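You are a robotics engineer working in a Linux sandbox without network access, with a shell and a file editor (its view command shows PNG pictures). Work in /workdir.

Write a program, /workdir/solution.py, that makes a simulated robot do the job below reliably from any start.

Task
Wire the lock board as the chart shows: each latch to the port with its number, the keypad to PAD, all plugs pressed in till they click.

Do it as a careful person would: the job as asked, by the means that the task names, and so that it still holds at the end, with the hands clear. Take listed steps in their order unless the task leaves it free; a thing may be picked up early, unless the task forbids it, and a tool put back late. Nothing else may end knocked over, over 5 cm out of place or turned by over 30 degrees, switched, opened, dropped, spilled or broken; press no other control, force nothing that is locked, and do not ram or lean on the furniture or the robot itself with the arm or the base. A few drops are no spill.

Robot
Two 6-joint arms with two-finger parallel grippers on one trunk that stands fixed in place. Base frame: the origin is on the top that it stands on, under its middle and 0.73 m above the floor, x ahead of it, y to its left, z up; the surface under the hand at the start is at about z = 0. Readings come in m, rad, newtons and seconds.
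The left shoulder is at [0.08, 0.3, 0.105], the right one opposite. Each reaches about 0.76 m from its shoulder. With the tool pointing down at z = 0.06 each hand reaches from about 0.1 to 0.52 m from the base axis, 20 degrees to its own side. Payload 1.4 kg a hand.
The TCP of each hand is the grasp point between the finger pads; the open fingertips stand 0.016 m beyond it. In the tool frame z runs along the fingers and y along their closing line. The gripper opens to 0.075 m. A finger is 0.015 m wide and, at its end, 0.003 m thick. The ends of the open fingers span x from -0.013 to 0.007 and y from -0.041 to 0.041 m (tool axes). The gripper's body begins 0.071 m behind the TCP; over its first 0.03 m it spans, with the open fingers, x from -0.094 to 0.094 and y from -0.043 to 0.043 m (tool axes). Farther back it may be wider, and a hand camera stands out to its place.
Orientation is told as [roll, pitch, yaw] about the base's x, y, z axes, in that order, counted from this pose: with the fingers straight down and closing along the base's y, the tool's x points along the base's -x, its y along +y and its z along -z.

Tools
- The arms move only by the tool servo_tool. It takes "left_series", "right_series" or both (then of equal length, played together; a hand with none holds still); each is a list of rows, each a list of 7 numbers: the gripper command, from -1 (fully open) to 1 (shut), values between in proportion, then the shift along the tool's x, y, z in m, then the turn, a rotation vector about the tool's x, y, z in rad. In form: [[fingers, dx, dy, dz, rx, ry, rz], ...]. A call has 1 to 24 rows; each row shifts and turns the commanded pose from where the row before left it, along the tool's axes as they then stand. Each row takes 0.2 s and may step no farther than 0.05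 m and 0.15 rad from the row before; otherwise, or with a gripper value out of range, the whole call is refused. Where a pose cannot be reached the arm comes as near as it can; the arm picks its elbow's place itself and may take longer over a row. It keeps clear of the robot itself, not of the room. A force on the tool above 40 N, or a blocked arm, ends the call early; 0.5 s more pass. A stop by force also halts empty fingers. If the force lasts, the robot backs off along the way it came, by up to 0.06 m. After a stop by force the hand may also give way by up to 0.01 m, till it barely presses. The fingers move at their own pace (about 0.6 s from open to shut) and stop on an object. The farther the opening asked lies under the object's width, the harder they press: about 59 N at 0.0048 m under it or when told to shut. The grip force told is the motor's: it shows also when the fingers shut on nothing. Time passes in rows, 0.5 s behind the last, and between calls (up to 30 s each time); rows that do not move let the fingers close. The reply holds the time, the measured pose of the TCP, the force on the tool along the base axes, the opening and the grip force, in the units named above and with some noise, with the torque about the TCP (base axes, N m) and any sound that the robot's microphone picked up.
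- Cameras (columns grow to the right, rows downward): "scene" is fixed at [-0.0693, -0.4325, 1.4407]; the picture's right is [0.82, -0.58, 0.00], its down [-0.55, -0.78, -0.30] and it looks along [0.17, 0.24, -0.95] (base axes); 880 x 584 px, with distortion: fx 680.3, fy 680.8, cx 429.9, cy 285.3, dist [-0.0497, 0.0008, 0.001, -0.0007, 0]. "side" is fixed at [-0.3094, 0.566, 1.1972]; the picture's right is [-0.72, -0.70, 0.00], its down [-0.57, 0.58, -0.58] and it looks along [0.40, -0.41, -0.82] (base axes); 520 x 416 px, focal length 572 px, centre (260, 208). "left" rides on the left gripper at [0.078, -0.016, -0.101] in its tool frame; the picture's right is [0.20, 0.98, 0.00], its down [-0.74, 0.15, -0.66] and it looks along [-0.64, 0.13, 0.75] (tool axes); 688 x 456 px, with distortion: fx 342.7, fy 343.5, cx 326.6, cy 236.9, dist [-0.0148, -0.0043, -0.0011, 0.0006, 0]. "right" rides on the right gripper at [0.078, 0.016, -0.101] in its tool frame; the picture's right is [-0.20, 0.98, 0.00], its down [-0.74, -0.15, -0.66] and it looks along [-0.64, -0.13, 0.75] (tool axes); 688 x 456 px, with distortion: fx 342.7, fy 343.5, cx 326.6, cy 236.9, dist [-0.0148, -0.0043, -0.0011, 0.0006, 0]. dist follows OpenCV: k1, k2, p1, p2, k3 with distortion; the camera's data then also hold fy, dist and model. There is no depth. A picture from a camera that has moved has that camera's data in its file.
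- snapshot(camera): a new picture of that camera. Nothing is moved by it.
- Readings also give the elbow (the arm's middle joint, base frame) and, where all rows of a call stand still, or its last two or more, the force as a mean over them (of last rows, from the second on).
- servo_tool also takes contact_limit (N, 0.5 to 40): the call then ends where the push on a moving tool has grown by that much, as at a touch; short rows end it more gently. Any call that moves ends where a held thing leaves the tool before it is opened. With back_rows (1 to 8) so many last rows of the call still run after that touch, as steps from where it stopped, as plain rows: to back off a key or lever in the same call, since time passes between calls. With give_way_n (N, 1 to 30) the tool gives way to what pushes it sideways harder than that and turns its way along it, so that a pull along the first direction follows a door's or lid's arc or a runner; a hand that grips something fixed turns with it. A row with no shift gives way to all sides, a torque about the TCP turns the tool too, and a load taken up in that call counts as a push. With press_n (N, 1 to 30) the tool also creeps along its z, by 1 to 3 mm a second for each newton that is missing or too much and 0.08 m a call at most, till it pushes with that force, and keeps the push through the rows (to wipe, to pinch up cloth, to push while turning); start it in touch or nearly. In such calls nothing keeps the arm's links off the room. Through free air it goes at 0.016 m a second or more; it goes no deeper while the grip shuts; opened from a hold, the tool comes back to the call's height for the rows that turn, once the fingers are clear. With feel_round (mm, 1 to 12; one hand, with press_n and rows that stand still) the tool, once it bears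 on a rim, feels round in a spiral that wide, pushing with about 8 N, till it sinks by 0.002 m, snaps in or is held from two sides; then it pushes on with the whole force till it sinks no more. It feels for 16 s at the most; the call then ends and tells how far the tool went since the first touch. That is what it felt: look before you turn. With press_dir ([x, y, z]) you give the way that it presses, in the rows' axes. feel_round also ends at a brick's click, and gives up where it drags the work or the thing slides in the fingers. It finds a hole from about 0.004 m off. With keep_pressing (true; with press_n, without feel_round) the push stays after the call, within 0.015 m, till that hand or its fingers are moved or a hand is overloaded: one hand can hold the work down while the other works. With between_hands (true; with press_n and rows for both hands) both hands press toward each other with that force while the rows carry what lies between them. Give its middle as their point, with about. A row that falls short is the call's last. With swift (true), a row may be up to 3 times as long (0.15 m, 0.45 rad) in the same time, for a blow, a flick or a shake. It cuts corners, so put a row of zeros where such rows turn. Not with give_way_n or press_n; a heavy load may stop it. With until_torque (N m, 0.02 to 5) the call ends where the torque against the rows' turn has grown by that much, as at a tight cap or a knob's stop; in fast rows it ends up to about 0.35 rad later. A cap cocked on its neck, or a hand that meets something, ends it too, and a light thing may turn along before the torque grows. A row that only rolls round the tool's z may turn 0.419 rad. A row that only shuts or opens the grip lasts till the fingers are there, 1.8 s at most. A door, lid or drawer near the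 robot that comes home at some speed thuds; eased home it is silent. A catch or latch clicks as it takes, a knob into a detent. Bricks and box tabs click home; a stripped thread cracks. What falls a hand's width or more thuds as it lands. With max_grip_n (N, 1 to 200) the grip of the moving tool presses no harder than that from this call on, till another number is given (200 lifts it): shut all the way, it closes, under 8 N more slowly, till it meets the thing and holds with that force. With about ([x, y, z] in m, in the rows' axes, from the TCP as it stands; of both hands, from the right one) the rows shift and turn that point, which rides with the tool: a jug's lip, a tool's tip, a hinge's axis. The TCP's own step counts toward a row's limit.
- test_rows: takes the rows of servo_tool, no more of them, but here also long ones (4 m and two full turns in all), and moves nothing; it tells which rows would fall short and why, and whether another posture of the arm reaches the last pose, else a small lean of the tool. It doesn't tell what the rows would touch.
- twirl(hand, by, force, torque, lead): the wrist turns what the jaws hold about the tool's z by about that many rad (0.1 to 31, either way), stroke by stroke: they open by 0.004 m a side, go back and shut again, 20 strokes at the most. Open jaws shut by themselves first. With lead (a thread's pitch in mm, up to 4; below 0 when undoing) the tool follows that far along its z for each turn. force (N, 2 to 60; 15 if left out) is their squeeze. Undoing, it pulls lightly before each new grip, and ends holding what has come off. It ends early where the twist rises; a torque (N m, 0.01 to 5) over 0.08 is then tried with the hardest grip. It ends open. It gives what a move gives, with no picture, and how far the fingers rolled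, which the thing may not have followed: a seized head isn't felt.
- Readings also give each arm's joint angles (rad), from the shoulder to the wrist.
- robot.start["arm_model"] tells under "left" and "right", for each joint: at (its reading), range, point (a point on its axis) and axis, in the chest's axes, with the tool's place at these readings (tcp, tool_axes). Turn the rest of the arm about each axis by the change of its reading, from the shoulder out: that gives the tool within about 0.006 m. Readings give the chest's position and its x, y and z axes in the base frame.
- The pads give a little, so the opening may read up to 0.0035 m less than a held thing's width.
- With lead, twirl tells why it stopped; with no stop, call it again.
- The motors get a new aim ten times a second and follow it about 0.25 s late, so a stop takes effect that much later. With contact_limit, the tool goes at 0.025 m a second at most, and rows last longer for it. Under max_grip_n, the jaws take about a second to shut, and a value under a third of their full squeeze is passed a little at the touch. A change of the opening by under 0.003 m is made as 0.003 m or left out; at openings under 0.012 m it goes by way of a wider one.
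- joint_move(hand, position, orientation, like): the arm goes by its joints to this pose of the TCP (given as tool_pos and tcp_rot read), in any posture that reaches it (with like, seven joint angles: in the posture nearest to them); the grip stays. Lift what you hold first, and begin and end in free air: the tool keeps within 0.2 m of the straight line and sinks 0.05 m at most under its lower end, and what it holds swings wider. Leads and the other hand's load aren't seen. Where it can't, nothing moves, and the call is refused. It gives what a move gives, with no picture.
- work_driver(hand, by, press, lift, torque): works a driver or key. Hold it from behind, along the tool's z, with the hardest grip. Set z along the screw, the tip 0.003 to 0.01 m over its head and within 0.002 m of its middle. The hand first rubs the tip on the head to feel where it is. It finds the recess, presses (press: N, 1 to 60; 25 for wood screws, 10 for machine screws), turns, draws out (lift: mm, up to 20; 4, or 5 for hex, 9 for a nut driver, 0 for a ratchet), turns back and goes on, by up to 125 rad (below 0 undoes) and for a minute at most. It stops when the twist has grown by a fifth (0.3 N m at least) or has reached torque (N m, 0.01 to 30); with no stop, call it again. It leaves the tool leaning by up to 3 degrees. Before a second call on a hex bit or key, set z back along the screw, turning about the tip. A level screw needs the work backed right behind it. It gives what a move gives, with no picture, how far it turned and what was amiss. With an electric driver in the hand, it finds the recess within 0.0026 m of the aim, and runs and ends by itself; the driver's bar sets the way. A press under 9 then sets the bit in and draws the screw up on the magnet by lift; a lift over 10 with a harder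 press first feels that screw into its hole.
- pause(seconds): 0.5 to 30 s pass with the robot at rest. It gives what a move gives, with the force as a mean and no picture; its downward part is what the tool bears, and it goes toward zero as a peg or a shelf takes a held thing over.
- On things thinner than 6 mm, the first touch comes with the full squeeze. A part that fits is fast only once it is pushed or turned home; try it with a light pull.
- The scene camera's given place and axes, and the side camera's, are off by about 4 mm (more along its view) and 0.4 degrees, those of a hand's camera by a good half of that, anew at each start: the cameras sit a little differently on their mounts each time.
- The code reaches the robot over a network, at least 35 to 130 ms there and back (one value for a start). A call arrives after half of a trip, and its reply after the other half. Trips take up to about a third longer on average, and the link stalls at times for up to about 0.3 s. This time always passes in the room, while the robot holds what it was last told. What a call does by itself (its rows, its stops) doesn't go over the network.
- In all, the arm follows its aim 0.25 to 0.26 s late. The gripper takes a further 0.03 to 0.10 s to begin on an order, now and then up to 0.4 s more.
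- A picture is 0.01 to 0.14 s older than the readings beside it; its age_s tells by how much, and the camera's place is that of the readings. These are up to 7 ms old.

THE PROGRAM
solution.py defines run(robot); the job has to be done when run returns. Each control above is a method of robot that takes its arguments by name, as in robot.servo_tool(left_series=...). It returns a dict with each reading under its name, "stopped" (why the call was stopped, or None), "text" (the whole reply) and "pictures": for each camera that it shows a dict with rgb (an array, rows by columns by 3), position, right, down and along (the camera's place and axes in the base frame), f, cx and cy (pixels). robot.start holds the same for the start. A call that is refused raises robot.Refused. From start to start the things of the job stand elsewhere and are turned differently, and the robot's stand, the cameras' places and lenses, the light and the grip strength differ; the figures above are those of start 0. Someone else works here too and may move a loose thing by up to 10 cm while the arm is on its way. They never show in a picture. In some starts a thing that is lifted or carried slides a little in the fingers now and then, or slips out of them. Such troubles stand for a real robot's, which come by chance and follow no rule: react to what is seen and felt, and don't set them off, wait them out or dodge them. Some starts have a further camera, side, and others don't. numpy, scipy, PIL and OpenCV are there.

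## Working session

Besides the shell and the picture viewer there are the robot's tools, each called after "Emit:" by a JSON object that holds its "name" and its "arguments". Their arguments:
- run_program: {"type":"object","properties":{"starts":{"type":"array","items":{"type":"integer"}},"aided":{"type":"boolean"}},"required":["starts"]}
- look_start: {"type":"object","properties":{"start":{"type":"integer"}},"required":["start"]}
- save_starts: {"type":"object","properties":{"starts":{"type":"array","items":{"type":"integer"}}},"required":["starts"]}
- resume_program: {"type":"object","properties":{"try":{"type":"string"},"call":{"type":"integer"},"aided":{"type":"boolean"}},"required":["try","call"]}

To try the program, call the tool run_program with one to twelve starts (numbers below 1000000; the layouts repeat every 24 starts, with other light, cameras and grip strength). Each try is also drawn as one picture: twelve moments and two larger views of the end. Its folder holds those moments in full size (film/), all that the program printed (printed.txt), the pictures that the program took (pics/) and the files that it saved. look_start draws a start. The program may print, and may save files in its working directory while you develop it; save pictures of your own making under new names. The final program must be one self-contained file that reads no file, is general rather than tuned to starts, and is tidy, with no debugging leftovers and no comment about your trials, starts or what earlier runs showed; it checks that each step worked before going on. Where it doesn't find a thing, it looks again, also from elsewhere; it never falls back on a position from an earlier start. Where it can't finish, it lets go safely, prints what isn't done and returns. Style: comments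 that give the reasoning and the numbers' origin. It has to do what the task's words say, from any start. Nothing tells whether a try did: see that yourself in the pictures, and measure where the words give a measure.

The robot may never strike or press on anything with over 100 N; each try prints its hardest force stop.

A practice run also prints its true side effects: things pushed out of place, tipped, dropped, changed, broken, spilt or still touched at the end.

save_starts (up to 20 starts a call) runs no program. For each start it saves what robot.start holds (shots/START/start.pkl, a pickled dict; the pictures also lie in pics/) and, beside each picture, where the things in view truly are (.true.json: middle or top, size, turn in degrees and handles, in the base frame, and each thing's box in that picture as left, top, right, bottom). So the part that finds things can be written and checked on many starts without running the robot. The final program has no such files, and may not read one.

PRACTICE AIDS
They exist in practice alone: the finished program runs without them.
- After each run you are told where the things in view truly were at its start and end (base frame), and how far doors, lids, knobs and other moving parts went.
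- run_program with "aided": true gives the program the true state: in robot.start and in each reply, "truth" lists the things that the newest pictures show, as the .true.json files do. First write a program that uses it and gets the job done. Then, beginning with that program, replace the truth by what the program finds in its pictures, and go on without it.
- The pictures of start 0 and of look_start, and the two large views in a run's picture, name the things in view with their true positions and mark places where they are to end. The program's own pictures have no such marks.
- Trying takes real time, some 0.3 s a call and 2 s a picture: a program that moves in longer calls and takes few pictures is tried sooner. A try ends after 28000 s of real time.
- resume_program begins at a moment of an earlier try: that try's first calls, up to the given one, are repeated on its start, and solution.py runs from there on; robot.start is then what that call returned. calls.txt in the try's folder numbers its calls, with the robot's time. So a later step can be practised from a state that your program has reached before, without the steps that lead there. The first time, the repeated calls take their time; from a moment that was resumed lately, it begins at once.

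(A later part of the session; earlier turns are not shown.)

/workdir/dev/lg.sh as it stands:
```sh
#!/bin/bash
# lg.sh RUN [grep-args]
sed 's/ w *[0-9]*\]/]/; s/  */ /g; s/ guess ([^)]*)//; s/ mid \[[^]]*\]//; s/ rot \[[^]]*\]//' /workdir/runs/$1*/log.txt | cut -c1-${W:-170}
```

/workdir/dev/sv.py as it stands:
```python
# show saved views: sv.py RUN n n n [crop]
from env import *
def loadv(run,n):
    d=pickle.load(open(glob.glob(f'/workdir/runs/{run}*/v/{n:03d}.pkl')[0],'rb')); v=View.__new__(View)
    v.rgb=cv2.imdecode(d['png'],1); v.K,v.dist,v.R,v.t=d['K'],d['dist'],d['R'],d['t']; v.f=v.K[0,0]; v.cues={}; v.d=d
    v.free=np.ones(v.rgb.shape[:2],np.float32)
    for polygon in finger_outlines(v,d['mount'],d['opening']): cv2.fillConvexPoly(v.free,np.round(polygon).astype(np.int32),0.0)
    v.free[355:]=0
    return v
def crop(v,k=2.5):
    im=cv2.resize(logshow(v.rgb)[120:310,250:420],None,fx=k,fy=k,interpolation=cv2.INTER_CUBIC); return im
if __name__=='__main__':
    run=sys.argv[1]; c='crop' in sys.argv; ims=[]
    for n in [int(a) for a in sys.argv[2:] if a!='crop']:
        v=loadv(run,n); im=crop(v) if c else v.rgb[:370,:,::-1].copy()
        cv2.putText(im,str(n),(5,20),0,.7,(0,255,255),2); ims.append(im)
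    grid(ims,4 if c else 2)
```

View /workdir/runs/026_start7/film.png

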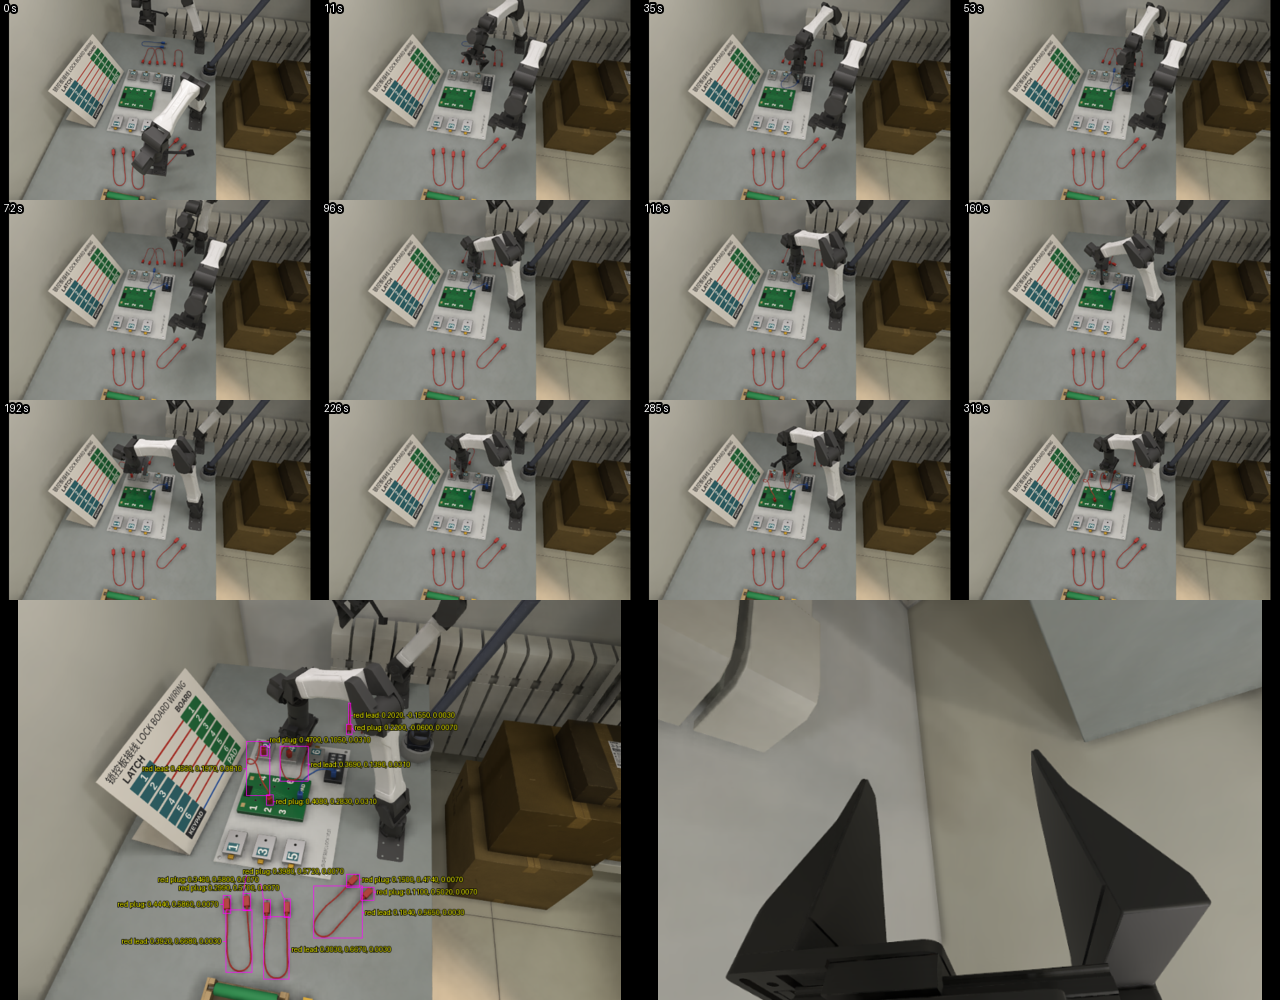

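```bash
cd /workdir; W=170 dev/lg.sh 026_start20 | grep -v "^\[[ 0-9.]*\] *\(bear\|cp\|land\)" | awk '/CONNECT red latch 2/{f=1} f' | cut -c1-150 | head -220
```

```text
[ 74 102.8] === CONNECT red latch 2 None
[ 76 105.5] v25 right [ -5.2 -271.7 134. ] f-90 t15 r0 marks 11 d[-0.8 2.3 -0.3] 
[ 76 105.5] plugs (0.3s) r[-202.3 -285.4 6.6] hd90 tl90 y0.0 q0.94; r[-154. -285.6 7.5] hd90 tl89 y0.0 q0.91; r[-119.3 -273.8 7.7] hd79 tl90 y0.0 q0.8
[ 76 105.5] best of 6: 8.3 r[ 100.6 -253.4 7.7] hd-19 tl89 y0.0 q0.89 right [ 93.7 -250.9 16.7] f161 t-14 r-1
[ 78 116.4] v26 right [ 81.3 -247.3 72.4] f161 t-14 r-1 marks 0 d[0. 0. 0.] 
[ 78 116.4] track r[ 103.8 -252.9 4.5] hd-19 tl89 y0.0 q0.92 
[ 78 116.4] grasp 7.2 [ 97. -250.3 13.5] f161 t-14 r-1 (x-4.9 y0.0 z10.5 a-75) 0.032
[ 80 118.0] v27 right [ 94. -249.9 31.9] f160 t-15 r-2 marks 0 d[0. 0. 0.] 
[ 80 118.0] track r[ 103.5 -253.5 4.2] hd-19 tl90 y0.0 q0.90 
[ 80 118.0] grasp 7.3 [ 96.6 -250.8 13.1] f161 t-15 r-2 (x-4.9 y0.0 z10.5 a-75) 0.032
[ 84 121.4] v28 right [ 81.2 -244.1 63.4] f161 t-15 r-2 marks 0 d[0. 0. 0.] 
[ 84 121.4] held (x-4.4 y-0.0 z12.9 a-75) q0.91 open 13.9/53.7 tip [ 108.8 -254.4 51.8] 
[ 84 121.4] TURN (x-4.4 y-0.0 z12.9 a-75) -> 15 at [ 44.5 -202. 18. ] way [0. 1. 0.] tilts [ 22.8 -20. ]
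[ 86 125.9] v29 right [ 41.4 -226.3 64.1] f-90 t23 r1 marks 4 d[ 0.5 -0.4 -0.2] 
[ 86 125.9] held (x-4.6 y0.1 z13.2 a-75) q0.89 open 13.9/52.5 tip [ 41.1 -209.9 36.6] 
[ 92 132.3] v30 right [ 44. -221.5 39.8] f-90 t16 r0 marks 4 d[-0.4 -2.3 -0.4] 
[ 92 132.3] held (x-4.4 y0.0 z13.7 a-71) q0.81 open 15.0/5.0 tip [ 44. -203. 12.8] 
[ 94 134.0] v31 right [ 45. -199.8 43.5] f-89 t11 r-0 marks 4 d[-0.5 2.1 0.5] 
[ 94 134.0] held (x-4.6 y-0.2 z14.1 a-70) q0.79 open 15.0/4.3 tip [ 44.9 -179. 17.6] 
[ 96 135.7] v32 right [ 45.5 -201.8 41.4] f-88 t11 r-0 marks 4 d[ 0.3 -0.7 -0.3] 
[ 96 135.7] held (x-4.6 y-0.1 z13.6 a-76) q0.83 open 15.0/4.8 tip [ 45. -180.1 17.8] 
[ 98 137.4] v33 right [ 45.4 -196.1 41.5] f-89 t14 r-0 marks 4 d[-0.2 -1.1 0.2] 
[ 98 137.4] held (x-4.6 y-0.1 z13.6 a-77) q0.74 open 15.0/4.5 tip [ 45.2 -175.2 17.3] 
[ 100 139.9] TURN (x-4.6 y-0.1 z13.6 a-77) -> 15 at [ 44.5 -202. 18. ] way [0. 1. 0.] tilts [ 25.3 -20. ]
[ 102 141.0] v34 right [ 41.9 -223.3 65.7] f-90 t25 r0 marks 4 d[ 0.9 0.6 -0. ] 
[ 102 141.0] held (x-4.3 y-0.1 z13.1 a-77) q0.93 open 13.9/52.5 tip [ 42. -207.6 38.5] 
[ 108 147.3] v35 right [ 43.7 -220.9 38.9] f-90 t18 r0 marks 4 d[-0.3 -2.3 -0.4] 
[ 108 147.3] held (x-3.8 y0.1 z13.0 a-73) q0.86 open 15.0/4.5 tip [ 43.5 -203.1 12.8] 
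[ 110 149.0] v36 right [ 44.7 -213.3 42.7] f-89 t15 r0 marks 4 d[-0.2 -0.3 0. ] 
[ 110 149.0] held (x-0.7 y-0.2 z12.9 a-60) q0.51 open 15.0/4.5 tip [ 44.7 -200.4 14.5] 
[ 110 149.0] held (x0.1 y-0.1 z12.2 a-68) q0.20 open 15.0/4.5 tip [ 44.6 -199. 17.8] 
[ 112 150.7] v37 right [ 44.1 -206.7 41.2] f-89 t8 r0 marks 4 d[-0.4 -0.4 -0.1] 
[ 112 150.7] held (x3.8 y-0.1 z13.5 a-33) q0.78 open 15.0/4.8 tip [ 44.1 -203. 8.5] 
[ 114 152.3] v38 right [ 44. -202.2 42.9] f-89 t-5 r-0 marks 8 d[-0.2 -0.6 -0.1] 
[ 114 152.3] held (x7.6 y-0.2 z14.3 a-5) q0.56 open 15.0/4.6 tip [ 44.2 -204.4 6.3] 
[ 114 152.3] held (x7.6 y-0.2 z14.3 a-5) q0.57 open 15.0/4.6 tip [ 44.2 -204.5 6.4] 
[ 116 154.2] v39 right [ 43.8 -199.3 44.6] f-90 t-18 r0 marks 11 d[-0.2 -0.5 0.3] 
[ 116 154.2] held (x10.4 y-0.3 z13.6 a14) q0.82 open 15.0/5.0 tip [ 44.1 -203.4 6.5] 
[ 118 156.8] INSERT latch 2 (x10.4 y-0.3 z13.6 a14) facing 150
[ 120 161.1] v40 right [ 62.6 -160.4 87.8] f150 t-14 r-0 marks 3 d[-1.1 -1.4 1.4] 
[ 120 161.1] held (x11.4 y-0.1 z12.1 a14) q0.85 open 13.9/53.0 tip [ 55.8 -156.6 51.2] 
[ 122 164.2] v41 right [ 65.4 -161.8 53.4] f150 t-14 r0 marks 3 d[ 0.9 -0.6 0.2] TIP [ 58.2 -157.8 16.9]
[ 122 164.2] held (x10.9 y-0.3 z12.9 a15) q0.83 open 13.9/52.8 tip [ 58.2 -158. 16.3] 
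[ 122 164.2] GAUGED (x12.1 y-0.0 z10.8 a15) tip [ 56.9 -157. 18. ]
[ 124 167.3] v42 right [ 69. -154.1 51.3] f150 t-15 r-0 marks 0 d[0. 0. 0.] TIP [ 61.2 -149.8 15.6]
[ 125 168.8] !! servo_tool heard snap stopped None
[ 128 172.5] === CONNECT red port 2 latch 2
[ 130 174.3] v43 right [ 36.8 -197.5 154.8] f-180 t-15 r0 marks 4 d[-1.1 0.9 0.1] 
[ 130 174.3] plugs (0.1s) r[ 94.6 -254.1 6.4] hd-27 tl89 y0.0 q0.96
[ 132 179.1] v44 right [ 47. -289. 182.4] f60 t45 r0 marks 27 d[-0.8 0.7 -0.6] 
[ 132 179.1] plugs (0.1s) r[ 94.9 -254.4 7.4] hd-26 tl90 y0.0 q0.88
[ 132 179.1] trace r[ 94.9 -254.4 7.4] hd-26 tl90 y0.0 q0.88 steps 53 misfit 1.19 last [ 57.6 -235. 7.6] zmax 76
[ 134 182.3] v45 right [ 11.8 -206. 161.5] f90 t15 r-0 marks 14 d[ 0.7 -1.5 0.5] 
[ 134 182.3] plugs (0.6s) r[-201.2 -285. 8.2] hd89 tl90 y0.0 q0.93; r[ -72.2 -281. 8.4] hd80 tl90 y1.0 q0.86; r[ 93. -251.8 14.7] hd-38 tl64 y0.9 q0.7
[ 134 182.3] trace r[ 93. -251.8 14.7] hd-38 tl64 y0.9 q0.73 steps 49 misfit 0.70 last [ 75.6 -245.5 19.9] zmax 73
[ 134 182.3] best of 1: 8.7 r[ 93. -251.8 14.7] hd-38 tl64 y0.9 q0.73 right [ 87.3 -246.1 22.1] f150 t-28 r-16
[ 136 188.3] v46 right [ 70.8 -220.1 70.4] f150 t-28 r-16 marks 0 d[0. 0. 0.] 
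[ 136 188.3] track r[ 94.5 -252.5 7. ] hd-27 tl88 y0.0 q0.90 
[ 136 188.3] grasp 8.4 [ 88.2 -249. 16. ] f153 t-13 r-1 (x-4.9 y0.0 z10.5 a-75) 0.032
[ 138 190.5] v47 right [ 83.3 -247.1 31.2] f153 t-13 r-2 marks 0 d[0. 0. 0.] 
[ 138 190.5] track r[ 96.2 -255.9 4.2] hd-28 tl90 y0.0 q0.88 
[ 138 190.5] grasp 7.6 [ 89.8 -252.1 13.1] f152 t-15 r-2 (x-4.9 y0.0 z10.5 a-75) 0.032
[ 143 194.8] v48 right [ 76.6 -244.1 64.6] f152 t-14 r-2 marks 0 d[0. 0. 0.] 
[ 143 194.8] held (x-2.6 y0.0 z12.0 a-75) q0.93 open 13.9/52.1 tip [ 100.7 -257.3 53.3] 
[ 143 194.8] TURN (x-2.6 y0.0 z12.0 a-75) -> 15 at [ -0.5 -202. 18. ] way [0. 1. 0.] tilts [ 22.7 -20. ]
[ 145 199.8] v49 right [ 0.4 -224.9 64.8] f-90 t22 r-0 marks 9 d[ 1.3 0.1 -0.9] 
[ 145 199.8] held (x-2.6 y0.2 z12.1 a-75) q0.90 open 13.9/53.2 tip [ 0.3 -209.7 39.1] 
[ 149 204.0] v50 right [ -1.5 -220.4 39. ] f-90 t16 r0 marks 5 d[-0.9 -1.7 -0.6] 
[ 149 204.0] held (x-2.2 y0.1 z12.0 a-72) q0.87 open 15.0/5.3 tip [ -1.7 -203.3 14.5] 
[ 151 205.7] v51 right [ 3.8 -200.4 40.7] f-89 t11 r-1 marks 5 d[-0.4 1.7 0.2] 
[ 151 205.7] held (x-1.4 y0.3 z10.8 a-71) q0.90 open 15.0/5.6 tip [ 3.5 -182. 18.9] 
[ 153 207.4] v52 right [ 4. -203.2 39.3] f-88 t12 r-1 marks 5 d[0.3 0.1 0.2] 
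[ 153 207.4] held (x-1.2 y0.3 z10.0 a-75) q0.88 open 15.0/4.8 tip [ 3.5 -184.3 19.5] 
[ 155 209.2] v53 right [ 3.7 -201.8 38.2] f-88 t14 r-1 marks 5 d[ 0. -1.4 0.2] 
[ 155 209.2] held (x-0.9 y0.3 z9.2 a-78) q0.89 open 15.0/4.6 tip [ 3.2 -183.3 19.4] 
[ 157 211.7] TURN (x-0.9 y0.3 z9.2 a-78) -> 15 at [ -0.5 -202. 18. ] way [0. 1. 0.] tilts [ 25.7 -20. ]
[ 159 212.8] v54 right [ 1.8 -222. 62.5] f-90 t25 r-0 marks 8 d[ 1. 0.9 -0.9] 
[ 159 212.8] held (x-1.3 y0.0 z9.9 a-80) q0.92 open 13.9/52.3 tip [ 1.9 -207.1 40.2] 
[ 165 219.1] v55 right [ -1.9 -220.4 36.2] f-90 t19 r0 marks 5 d[-0.5 -1.5 -0.4] 
[ 165 219.1] held (x-1.7 y0.0 z10.5 a-79) q0.90 open 15.0/5.5 tip [ -2.1 -203.2 14.8] 
[ 167 220.8] v56 right [ 3. -196.4 39. ] f-89 t15 r-1 marks 5 d[-0.2 2.4 -0.2] 
[ 167 220.8] held (x-1.2 y0.1 z9.9 a-79) q0.89 open 15.0/4.8 tip [ 2.9 -178.2 19.2] 
[ 169 223.1] v57 right [ 4.2 -200.7 38.5] f-88 t16 r-2 marks 4 d[ 0. -0. 0.] 
[ 169 223.1] held (x-1.0 y0.2 z9.5 a-78) q0.91 open 15.0/5.1 tip [ 4. -182.7 19. ] 
[ 171 224.8] v58 right [ 4.2 -200.5 36.7] f-89 t17 r-1 marks 4 d[ 0.1 -1.2 0.3] 
[ 171 224.8] held (x-0.8 y0.2 z8.9 a-83) q0.91 open 15.0/4.1 tip [ 4. -182.2 19.1] 
[ 173 227.2] TURN (x-0.8 y0.2 z8.9 a-83) -> 15 at [ -0.5 -202. 18. ] way [0. 1. 0.] tilts [ 31.2 -20. ]
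[ 175 228.6] v59 right [ 1.4 -222.7 62.1] f-90 t30 r-1 marks 6 d[ 0.8 -0.1 -0.9] 
[ 175 228.6] held (x-1.2 y-0.1 z9.5 a-85) q0.93 open 13.9/53.1 tip [ 1.7 -208.7 40.5] 
[ 179 233.2] v60 right [ -1. -219.4 35.9] f-90 t24 r-0 marks 3 d[-0.2 -1.3 -0.5] 
[ 179 233.2] held (x-1.2 y-0.0 z9.7 a-84) q0.91 open 15.0/5.1 tip [ -1. -203.2 15.6] 
[ 181 234.9] v61 right [ 1.9 -197.1 37.8] f-88 t21 r-0 marks 4 d[ 0.1 2.9 -0.2] 
[ 181 234.9] held (x-0.6 y0.2 z8.8 a-83) q0.91 open 15.0/4.8 tip [ 1.4 -180.2 19. ] 
[ 183 236.6] v62 right [ 4.3 -201.4 37. ] f-88 t20 r-1 marks 4 d[-0.6 -1. 0.3] 
[ 183 236.6] held (x-0.5 y0.2 z8.7 a-85) q0.91 open 15.0/4.1 tip [ 4.1 -184. 19.3] 
[ 185 238.3] v63 right [ 4.4 -200.7 36.5] f-88 t23 r-1 marks 4 d[ 0.7 -0.7 0.3] 
[ 185 238.3] held (x-0.5 y0.1 z8.5 a-87) q0.92 open 15.0/4.7 tip [ 4.2 -183.7 18.8] 
[ 187 240.8] RECOVER <run_path>.Setback: the plug can't be pushed in as it is held
[ 192 250.1] === CONNECT red port 2 latch 2
[ 194 252.0] v64 right [ 37. -198.3 156.8] f-180 t-15 r0 marks 4 d[-1.3 -0.3 0.1] 
[ 194 252.0] plugs (0.1s) r[ 73.3 -247.9 6. ] hd16 tl89 y0.0 q0.93
[ 196 256.7] v65 right [ 47.1 -288.1 183.2] f60 t45 r0 marks 26 d[-0.7 1. -0.4] 
[ 196 256.7] plugs (0.2s) r[ 72.9 -248.2 8.5] hd17 tl90 y1.0 q0.88; r[ -70.4 -284.2 13.8] hd71 tl113 y0.9 q0.46
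[ 196 256.7] trace r[ -72.2 -281. 8.4] hd80 tl90 y1.0 q0.86 steps 50 misfit 1.59 last [ -76.6 -301.8 9.4] zmax 76
[ 198 261.1] v66 right [ -31.7 -181.8 149.5] f120 t-15 r-0 marks 3 d[-1.1 -0.3 0.2] 
[ 198 261.1] plugs (0.3s) r[-201.7 -284.8 7.7] hd89 tl91 y0.0 q0.95; r[ 72.8 -247.8 7. ] hd16 tl90 y0.0 q0.91; r[ -72.4 -282.3 6.7] hd80 tl90 y0.0 q0.
[ 198 261.1] trace r[ 72.8 -247.8 7. ] hd16 tl90 y0.0 q0.91 steps 50 misfit 1.06 last [ 54. -253.8 5.9] zmax 68
[ 198 261.1] best of 1: 10.6 r[ 72.8 -247.8 7. ] hd16 tl90 y0.0 q0.91 right [ 65.7 -249.9 16. ] f-164 t-15 r0
[ 200 266.1] v67 right [ 50.2 -254.7 67.9] f-164 t-15 r-0 marks 0 d[0. 0. 0.] 
[ 200 266.1] track r[ 75. -249.3 3.8] hd15 tl90 y0.0 q0.92 
[ 200 266.1] grasp 7.3 [ 67.8 -251.1 12.7] f-165 t-15 r-1 (x-4.9 y0.0 z10.5 a-75) 0.032
[ 202 267.9] v68 right [ 61.5 -252.3 29. ] f-165 t-15 r-1 marks 0 d[0. 0. 0.] 
[ 202 267.9] track r[ 74.6 -247.1 3.3] hd15 tl91 y0.0 q0.85 
[ 202 267.9] grasp 7.4 [ 67.2 -248.8 12.1] f-165 t-16 r-2 (x-4.9 y0.0 z10.5 a-75) 0.032
[ 206 271.4] v69 right [ 50.8 -252.3 64.6] f-165 t-15 r-2 marks 0 d[0. 0. 0.] 
[ 206 271.4] held (x-3.8 y-0.1 z11.9 a-73) q0.90 open 13.9/53.2 tip [ 78.8 -245.5 53.5] 
[ 206 271.4] TURN (x-3.8 y-0.1 z11.9 a-73) -> 15 at [ -0.5 -202. 18. ] way [0. 1. 0.] tilts [ 21.4 -20. ]
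[ 208 275.1] v70 right [ -0.5 -226.3 65.6] f-90 t21 r-0 marks 11 d[ 1.1 0.3 -0.5] 
[ 208 275.1] held (x-4.0 y0.0 z12.3 a-74) q0.87 open 13.9/52.8 tip [ -0.5 -209.5 39.3] 
[ 214 281.5] v71 right [ -1. -222.3 39.4] f-90 t14 r0 marks 6 d[-0.6 -1.6 -0.5] 
[ 214 281.5] held (x-4.0 y0.1 z12.7 a-71) q0.87 open 15.0/4.8 tip [ -1.2 -203.1 14.3] 
[ 216 283.4] v72 right [ 0.7 -199.3 42.4] f-89 t10 r-0 marks 6 d[0.1 2.5 0.3] 
[ 216 283.4] held (x-3.8 y0.1 z12.4 a-71) q0.78 open 15.0/5.5 tip [ 0.4 -178.4 18.8] 
[ 218 285.7] v73 right [ 2.4 -205.2 40.4] f-88 t11 r-1 marks 4 d[-0. -0.8 -0.1] 
[ 218 285.7] held (x-3.3 y0.3 z11.0 a-74) q0.86 open 15.0/4.6 tip [ 1.7 -184.5 19.1] 
[ 220 287.5] v74 right [ 1.6 -202.8 39. ] f-89 t13 r-1 marks 5 d[ 0. -1. 0.] 
[ 220 287.5] held (x-2.6 y0.3 z9.6 a-77) q0.87 open 15.0/4.8 tip [ 1. -182.7 19.5] 
[ 222 290.1] TURN (x-2.6 y0.3 z9.6 a-77) -> 15 at [ -0.5 -202. 18. ] way [0. 1. 0.] tilts [ 24.8 -20. ]
[ 224 291.6] v75 right [ 1.2 -224. 63.9] f-90 t24 r-0 marks 8 d[ 1. 1.2 -0.4] 
[ 224 291.6] held (x-3.2 y0.1 z10.5 a-79) q0.93 open 13.9/52.5 tip [ 1.3 -207.4 40.3] 
[ 228 296.3] v76 right [ 2.4 -214.5 40. ] f-90 t16 r-1 marks 4 d[-0.7 -1.2 -0.6] 
[ 228 296.3] held (x-3.2 y0.1 z10.9 a-76) q0.89 open 15.0/4.9 tip [ 2.6 -195.4 17.8] 
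[ 230 298.1] v77 right [ 0. -205.4 39.7] f-89 t14 r0 marks 5 d[-0.1 1.6 0.2] 
[ 230 298.1] held (x-2.7 y0.3 z10.1 a-76) q0.88 open 15.0/4.5 tip [ -0.7 -186. 18.8] 
[ 232 300.0] v78 right [ 0.7 -206.1 37.6] f-89 t15 r-1 marks 4 d[-0.1 -0.8 0.1] 
[ 232 300.0] held (x-2.4 y0.2 z9.1 a-83) q0.86 open 15.0/4.8 tip [ 0.5 -185.8 19.7] 
[ 234 301.7] v79 right [ 1.8 -201.7 37.9] f-88 t18 r-0 marks 4 d[ 0.7 -0.3 0.2] 
[ 234 301.7] held (x-2.6 y0.1 z9.4 a-84) q0.90 open 15.0/4.8 tip [ 1.4 -182.2 19. ] 
[ 236 304.3] TURN (x-2.6 y0.1 z9.4 a-84) -> 15 at [ -0.5 -202. 18. ] way [0. 1. 0.] tilts [ 31.5 -20. ]
[ 238 305.7] v80 right [ 2.2 -223.9 63.4] f-90 t31 r-1 marks 6 d[ 0.8 0. -1. ] 
[ 238 305.7] held (x-2.9 y-0.0 z9.8 a-85) q0.94 open 13.9/52.5 tip [ 2.7 -208.7 40.5] 
[ 242 309.8] v81 right [ -0.9 -220.6 37.7] f-90 t24 r1 marks 4 d[ 0.4 -1.7 -0.4] 
[ 242 309.8] held (x-3.2 y-0.1 z10.3 a-85) q0.89 open 15.0/5.8 tip [ -1.2 -202.5 16.5] 
[ 244 311.6] v82 right [ 3.1 -195.9 38.7] f-89 t20 r-2 marks 4 d[-0.9 3.1 -0.2] 
[ 244 311.6] held (x-2.8 y0.1 z9.7 a-84) q0.91 open 15.0/5.2 tip [ 3.5 -176.9 18.9] 
[ 246 313.3] v83 right [ 5.2 -202.5 36.1] f-88 t22 r-1 marks 3 d[ 0.9 -0.3 0.2] 
[ 246 313.3] held (x-2.4 y0.1 z8.5 a-91) q0.93 open 15.0/4.9 tip [ 4.8 -182.7 19.5] 
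[ 248 315.9] RECOVER <run_path>.Setback: the plug can't be pushed in as it is held
[ 253 324.2] === CONNECT red port 2 latch 2
[ 255 325.6] v84 right [ 35.4 -199.2 157.5] f180 t-15 r0 marks 4 d[-1.1 -0.6 0.9] 
[ 255 325.6] plugs (0.1s) r[ 60.4 -244.4 6.2] hd28 tl89 y0.0 q0.92
[ 257 330.4] v85 right [ 47.2 -288.4 183.7] f60 t45 r0 marks 27 d[-1.1 1.2 -0.6] 
[ 257 330.4] plugs (0.1s) r[ 60.3 -244.3 7. ] hd29 tl90 y0.0 q0.88
[ 257 330.4] trace r[ 60.3 -244.3 7. ] hd29 tl90 y0.0 q0.88 steps 53 misfit 1.05 last [ 41.5 -256.8 5. ] zmax 69
[ 257 330.4] best of 1: 10.7 r[ 60.3 -244.3 7. ] hd29 tl90 y0.0 q0.88 right [ 54. -248.2 15.9] f-151 t-15 r2
[ 259 337.8] v86 right [ 38.5 -259.1 66.3] f-151 t-15 r3 marks 10 d[ 0. -0.8 0.7] 
[ 259 337.8] track r[ 61.4 -244. 5.2] hd28 tl90 y0.0 q0.94 
[ 259 337.8] grasp 7.3 [ 54.9 -247.6 14.1] f-152 t-15 r0 (x-4.9 y0.0 z10.5 a-75) 0.032
[ 261 339.8] v87 right [ 49.9 -250.2 32.6] f-152 t-15 r1 marks 6 d[ 0.3 -0.1 0.5] 
[ 261 339.8] track r[ 61.4 -244.2 5.5] hd28 tl90 y0.0 q0.85 
[ 261 339.8] grasp 7.2 [ 54.8 -247.6 14.4] f-152 t-15 r-0 (x-4.9 y0.0 z10.5 a-75) 0.032
[ 265 343.4] v88 right [ 39.5 -252.8 66.4] f-152 t-14 r-0 marks 9 d[-0.5 1.6 -0.5] 
[ 265 343.4] held (x-4.3 y-0.0 z12.2 a-75) q0.85 open 13.9/52.9 tip [ 65.3 -239.2 55.4] 
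[ 265 343.4] TURN (x-4.3 y-0.0 z12.2 a-75) -> 15 at [ -0.5 -202. 18. ] way [0. 1. 0.] tilts [ 23.2 -20. ]
[ 267 347.2] v89 right [ -1.1 -227.8 64.4] f-90 t23 r0 marks 9 d[ 1.1 0.2 -0.7] 
[ 267 347.2] held (x-4.4 y-0.0 z12.5 a-76) q0.89 open 13.9/53.3 tip [ -1. -211. 37.9] 
[ 271 351.9] v90 right [ 1.4 -218.3 42.6] f-90 t15 r-0 marks 6 d[-0.4 -1.5 -0.1] 
[ 271 351.9] held (x-3.2 y-0.1 z13.2 a-62) q0.68 open 15.0/4.1 tip [ 1.6 -202.9 13.8] 
[ 273 353.7] v91 right [ 0.4 -214.1 43.5] f-89 t8 r-0 marks 5 d[-0.2 -0.4 -0.2] 
[ 273 353.7] held (x0.6 y-0.4 z17.3 a-47) q0.42 open 15.0/4.7 tip [ 0.9 -203.6 9.2] 
[ 273 353.7] held (x2.5 y-0.0 z17.3 a-17) q0.46 open 15.0/4.7 tip [ 0.7 -215.7 5. ] 
[ 275 355.6] v92 right [ -1.2 -204.7 50. ] f-90 t-13 r-0 marks 13 d[-0.5 1.9 0. ] 
[ 275 355.6] held (x2.2 y0.0 z15.9 a-22) q0.52 open 15.0/4.7 tip [ -1.3 -190.5 16. ] 
[ 275 355.6] held (x2.0 y-0.1 z16.1 a-23) q0.51 open 15.0/4.7 tip [ -1.2 -190.2 16. ] 
[ 277 357.4] v93 right [ -0.4 -198.5 45.7] f-90 t-11 r0 marks 11 d[ 0. -0.1 0.3] 
[ 277 357.4] held (x2.6 y0.1 z15.5 a-22) q0.47 open 15.0/5.3 tip [ -0.9 -186.2 11.6] 
[ 277 357.4] held (x2.5 y0.1 z15.6 a-22) q0.48 open 15.0/5.3 tip [ -0.8 -185.9 11.5] 
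[ 279 359.4] v94 right [ -2.5 -194. 48.2] f-89 t-13 r-0 marks 12 d[-0.1 0.1 0. ] 
[ 279 359.4] held (x2.7 y0.1 z15.3 a-22) q0.50 open 15.0/4.4 tip [ -3. -180.7 14.6] 
[ 279 359.4] held (x2.4 y0.0 z15.8 a-22) q0.51 open 15.0/4.4 tip [ -2.9 -180.3 14.2] 
[ 281 361.3] v95 right [ -2. -186.2 45.5] f-89 t-14 r1 marks 12 d[ 0. -0.1 -0.1] 
[ 281 361.3] held (x2.5 y0.0 z15.9 a-22) q0.52 open 15.0/3.9 tip [ -2.8 -172. 11.6] 
[ 281 361.3] held (x1.8 y-0.4 z16.8 a-53) q0.40 open 15.0/3.9 tip [ -2.4 -163.7 20. ] 
[ 283 363.1] v96 right [ -2.3 -178.4 50.3] f-87 t-16 r-0 marks 12 d[-0.1 0. -0.3] 
[ 283 363.1] held (x2.7 y0.1 z15.3 a-22) q0.49 open 15.0/4.4 tip [ -3. -163.5 17.4] 
[ 283 363.1] held (x1.8 y-0.4 z16.0 a-51) q0.40 open 15.0/4.4 tip [ -2.9 -155.5 25.8] 
[ 285 365.8] TURN (x2.7 y0.1 z15.3 a-22) -> 15 at [ 25. -70. 18.] way [0. 1. 0.] tilts [-20. -20.]
[ 287 367.1] v97 right [ 24.7 -97.7 72.1] f-90 t-20 r-1 marks 15 d[ 0.9 -1.1 1.1] 
[ 287 367.1] held (x1.4 y0.1 z14.9 a-31) q0.67 open 13.9/52.5 tip [ 24.9 -77.1 43.6] 
[ 293 373.7] v98 right [ 20.7 -91. 41. ] f-90 t-18 r1 marks 11 d[-0.5 -1.3 -0.6] 
[ 293 373.7] held (x5.2 y-0.2 z13.5 a-17) q0.52 open 15.0/4.7 tip [ 20.7 -79.1 8.4] 
[ 293 373.7] held (x5.6 y-0.1 z12.9 a-17) q0.52 open 15.0/4.7 tip [ 20.5 -79.5 9.1] 
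[ 295 376.0] v99 right [ 21.1 -77.4 46.1] f-90 t-19 r-0 marks 12 d[0.1 0. 0.3] 
[ 295 376.0] held (x6.2 y0.2 z11.1 a-2) q0.82 open 15.0/5.0 tip [ 21. -71.9 13.1] 
[ 297 377.8] v100 right [ 21.9 -69.3 45.2] f-90 t-19 r0 marks 12 d[ 0.2 -0.5 -0.2] 
[ 297 377.8] held (x7.3 y-0.1 z11.2 a17) q0.78 open 15.0/4.5 tip [ 22. -71.6 10.2] 
[ 299 380.3] INSERT port 2 (x7.3 y-0.1 z11.2 a17) facing 165
[ 301 384.1] v101 right [-0.3 16.1 83.5] f165 t-17 r-0 marks 18 d[-0.1 -1.3 0.2] 
[ 301 384.1] held (x7.0 y-0.2 z11.7 a17) q0.73 open 13.9/53.1 tip [-3.6 16.6 48.3] 
[ 303 387.4] v102 right [-0.2 17.9 51.7] f165 t-17 r-0 marks 17 d[ 0.5 -0.5 0.7] TIP [-3.3 18.5 16.5]
[ 303 387.4] held (x7.0 y-0.2 z11.7 a17) q0.77 open 13.9/53.3 tip [-3.3 18.5 16.4] 
[ 303 387.4] GAUGED (x8.3 y0.1 z9.7 a17) tip [-5. 19.2 18. ]
[ 305 390.8] v103 right [ 4. 26.8 49.2] f165 t-17 r0 marks 14 d[ 0.1 -0.3 -0.3] TIP [-0.8 28.2 15.4]
[ 306 392.6] !! servo_tool heard snap stopped None
[ 309 396.2] === CONNECT stop
[ 309 396.2] END seated ['keypad', 'PAD', 'latch 2', 'port 2']
```

```bash
cd /workdir/dev; python3 sv.py 026_start20 89 90 91 92 93 96 97 98 crop; sed -n 150,267p ../src/30_plug.py
```

```text
    return (view.sample(mask, world) * np.hstack(areas)).sum(1) * (view.f / far[:, 0]) ** 2


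class Held:
    """A plug between the pads: its place in the tool frame, and its nose's angle from the fingers'
    direction toward the camera's side. `across` tells that the pads span its wider side."""

    def __init__(self, kind, across, place, angle):
        self.kind, self.across, self.place, self.angle = kind, across, np.array(place, float), angle
        self.pose = rot_y(angle) @ rot_z(0 if across else np.pi / 2), self.place
        self.tip = placed(SHAPE[kind].tip * UP, self.pose)

    def at(self, place, angle):
        return Held(self.kind, self.across, place, angle)


def fit_held(view, guess, shift, turn):
    """The plug within that shift and turn of the guess, and the fit's quality; the view is in tool axes."""
    def pose_of(x):
        return guess.at(x[:3], x[3]).pose

    x0, steps = np.r_[guess.place * [1, 0, 1], guess.angle], np.linspace(-1, 1, 11)
    grid = x0 + np.array([[a * shift, 0, b * shift, c * turn] for c in steps for a in steps for b in steps])
    axes = Rotation.from_euler("y", grid[:, 3]).as_matrix()
    score = cover(view, guess.kind, axes, grid[:, :3]).reshape(len(steps), -1)
    starts = grid.reshape(len(steps), -1, 4)
    x, quality = max((fit_plug(view, guess.kind, pose_of, x0, [shift, 0.0006, shift, turn], starts[k, score[k].argmax()])
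                      for k in np.argsort(-score.max(1))[:3]), key=lambda fit: fit[1])
    return guess.at(x[:3], x[3]), quality


def attitudes():
    """Axes for every way a plug may stand, nose down first; its body is all but square."""
    return np.array([rot_z(2 * np.pi * k / n) @ rot_y(np.pi - np.radians(tilt)) @ rot_z(np.radians(roll))
                     for tilt, n in ((0, 1), (18, 6), (36, 12), (54, 16), (72, 20), (90, 24), (112, 16))
                     for k in range(n) for roll in (0, 30, 60)])


ATTITUDES = attitudes()
FLAT = np.array([lying(0, 0, yaw, 0)[0] for yaw in np.arange(32) * np.pi / 16])


class Plug:
    """A plug as seen: its pose and the share of its outline that agreed."""

    def __init__(self, kind, pose, quality):
        self.kind, self.axes, self.place, self.quality = kind, pose[0], pose[1], quality
        self.pose, self.nose = pose, pose[0][:, 2]
        self.flat = abs(self.nose[2]) < 0.15
        self.trouble = 0.0


def lowest(kind, pose):
    return placed(np.vstack([SHAPE[kind].body, SHAPE[kind].nose]), pose)[:, 2].min()


def refine_plug(view, kind, pose, flat=False):
    """The plug near a guessed pose. One that lies flat can only turn about the vertical."""
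    ray = pose[1] - view.t
    far = norm(ray)
    frame = np.linalg.svd(ray[None])[2].T

    def pose_of(x):
        return rot(x[3:]) @ pose[0], pose[1] + frame @ x[:3]

    # Most plugs rest on the bench, or on the plate 3 mm above it.
    lean = 0.03 if flat else 0.7
    x, quality = fit_plug(view, kind, pose_of, np.zeros(6), [0.1 * far, 0.02, 0.02, lean, lean, 0.7],
                          also=lambda pose: [(lowest(kind, pose) - 0.001) / 0.003])
    # A plug that is largely hidden fits too easily.
    shown = view.shows(placed(np.vstack([SHAPE[kind].body, SHAPE[kind].sleeve]), pose_of(x))).mean()
    return Plug(kind, pose_of(x), quality * min(1.0, shown / 0.85))


def either_side(view, plug):
    """The plug as it is or rolled by a quarter, whichever fits better; its sides differ by 1 mm only."""
    fits = [refine_plug(view, plug.kind, (plug.axes @ rot_z(roll), plug.place), plug.flat) for roll in (0, np.pi / 2)]
    return max(fits, key=lambda fit: fit.quality + 0.02 * (fit is fits[0]))


def plug_at(view, kind, place):
    """The plug that best explains the coloured patch round the line of sight to `place`."""
    shifts = np.array([[a, b] for a in (-1, 0, 1) for b in (-1, 0, 1)]) @ view.R[:, :2].T * 0.003
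    best = None
    for axes in (FLAT, ATTITUDES):
        score = cover(view, kind, np.repeat(axes, 9, 0), place + np.tile(shifts, (len(axes), 1))).reshape(-1, 9)
        left = score.max(1)
        for _ in range(1 if axes is FLAT else 4):
            k = left.argmax()
            plug = refine_plug(view, kind, (axes[k], place + shifts[score[k].argmax()]), axes is FLAT)
            # Lying flat is by far the likeliest, so another attitude must fit clearly better.
            if best is None or plug.quality > best.quality + 0.05 * best.flat:
                best = plug
            left[axes[:, :, 2] @ axes[k, :, 2] > 0.93] = -np.inf
        if best.quality > 0.82:
            break
    return either_side(view, best)


def plugs_in(view, kind, wanted=lambda place: True, level=0.012):
    """The plugs in a picture, sought where the colour is as thick as one at about that level."""
    depth = cv2.distanceTransform((view.colour(kind) > 0.2).astype(np.uint8), cv2.DIST_L2, 5)
    rows, cols = np.nonzero((depth >= cv2.dilate(depth, np.ones((7, 7)))) & (depth > 2.5))
    tried, found = [], []
    for k in np.argsort(-depth[rows, cols]):
        ray = view.rays([cols[k], rows[k]])[0]
        far = (level - view.t[2]) / min(ray[2], -1e-6)
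        place = view.t + far * ray
        # A body is 5 to 10 mm from its middle to its outline, a cord 2 mm.
        if (ray[2] > -0.3 or not 0.0045 < depth[rows[k], cols[k]] * far / view.f < 0.015 or not wanted(place)
                or any(norm(place - other) < 0.012 for other in tried)):
            continue
        tried.append(place)
        plug = plug_at(view, kind, place)
        if plug.quality > 0.4:
            found.append(plug)
    found.sort(key=lambda plug: -plug.quality)
    return [plug for k, plug in enumerate(found) if all(norm(plug.place - o.place) > 0.012 for o in found[:k])]
```

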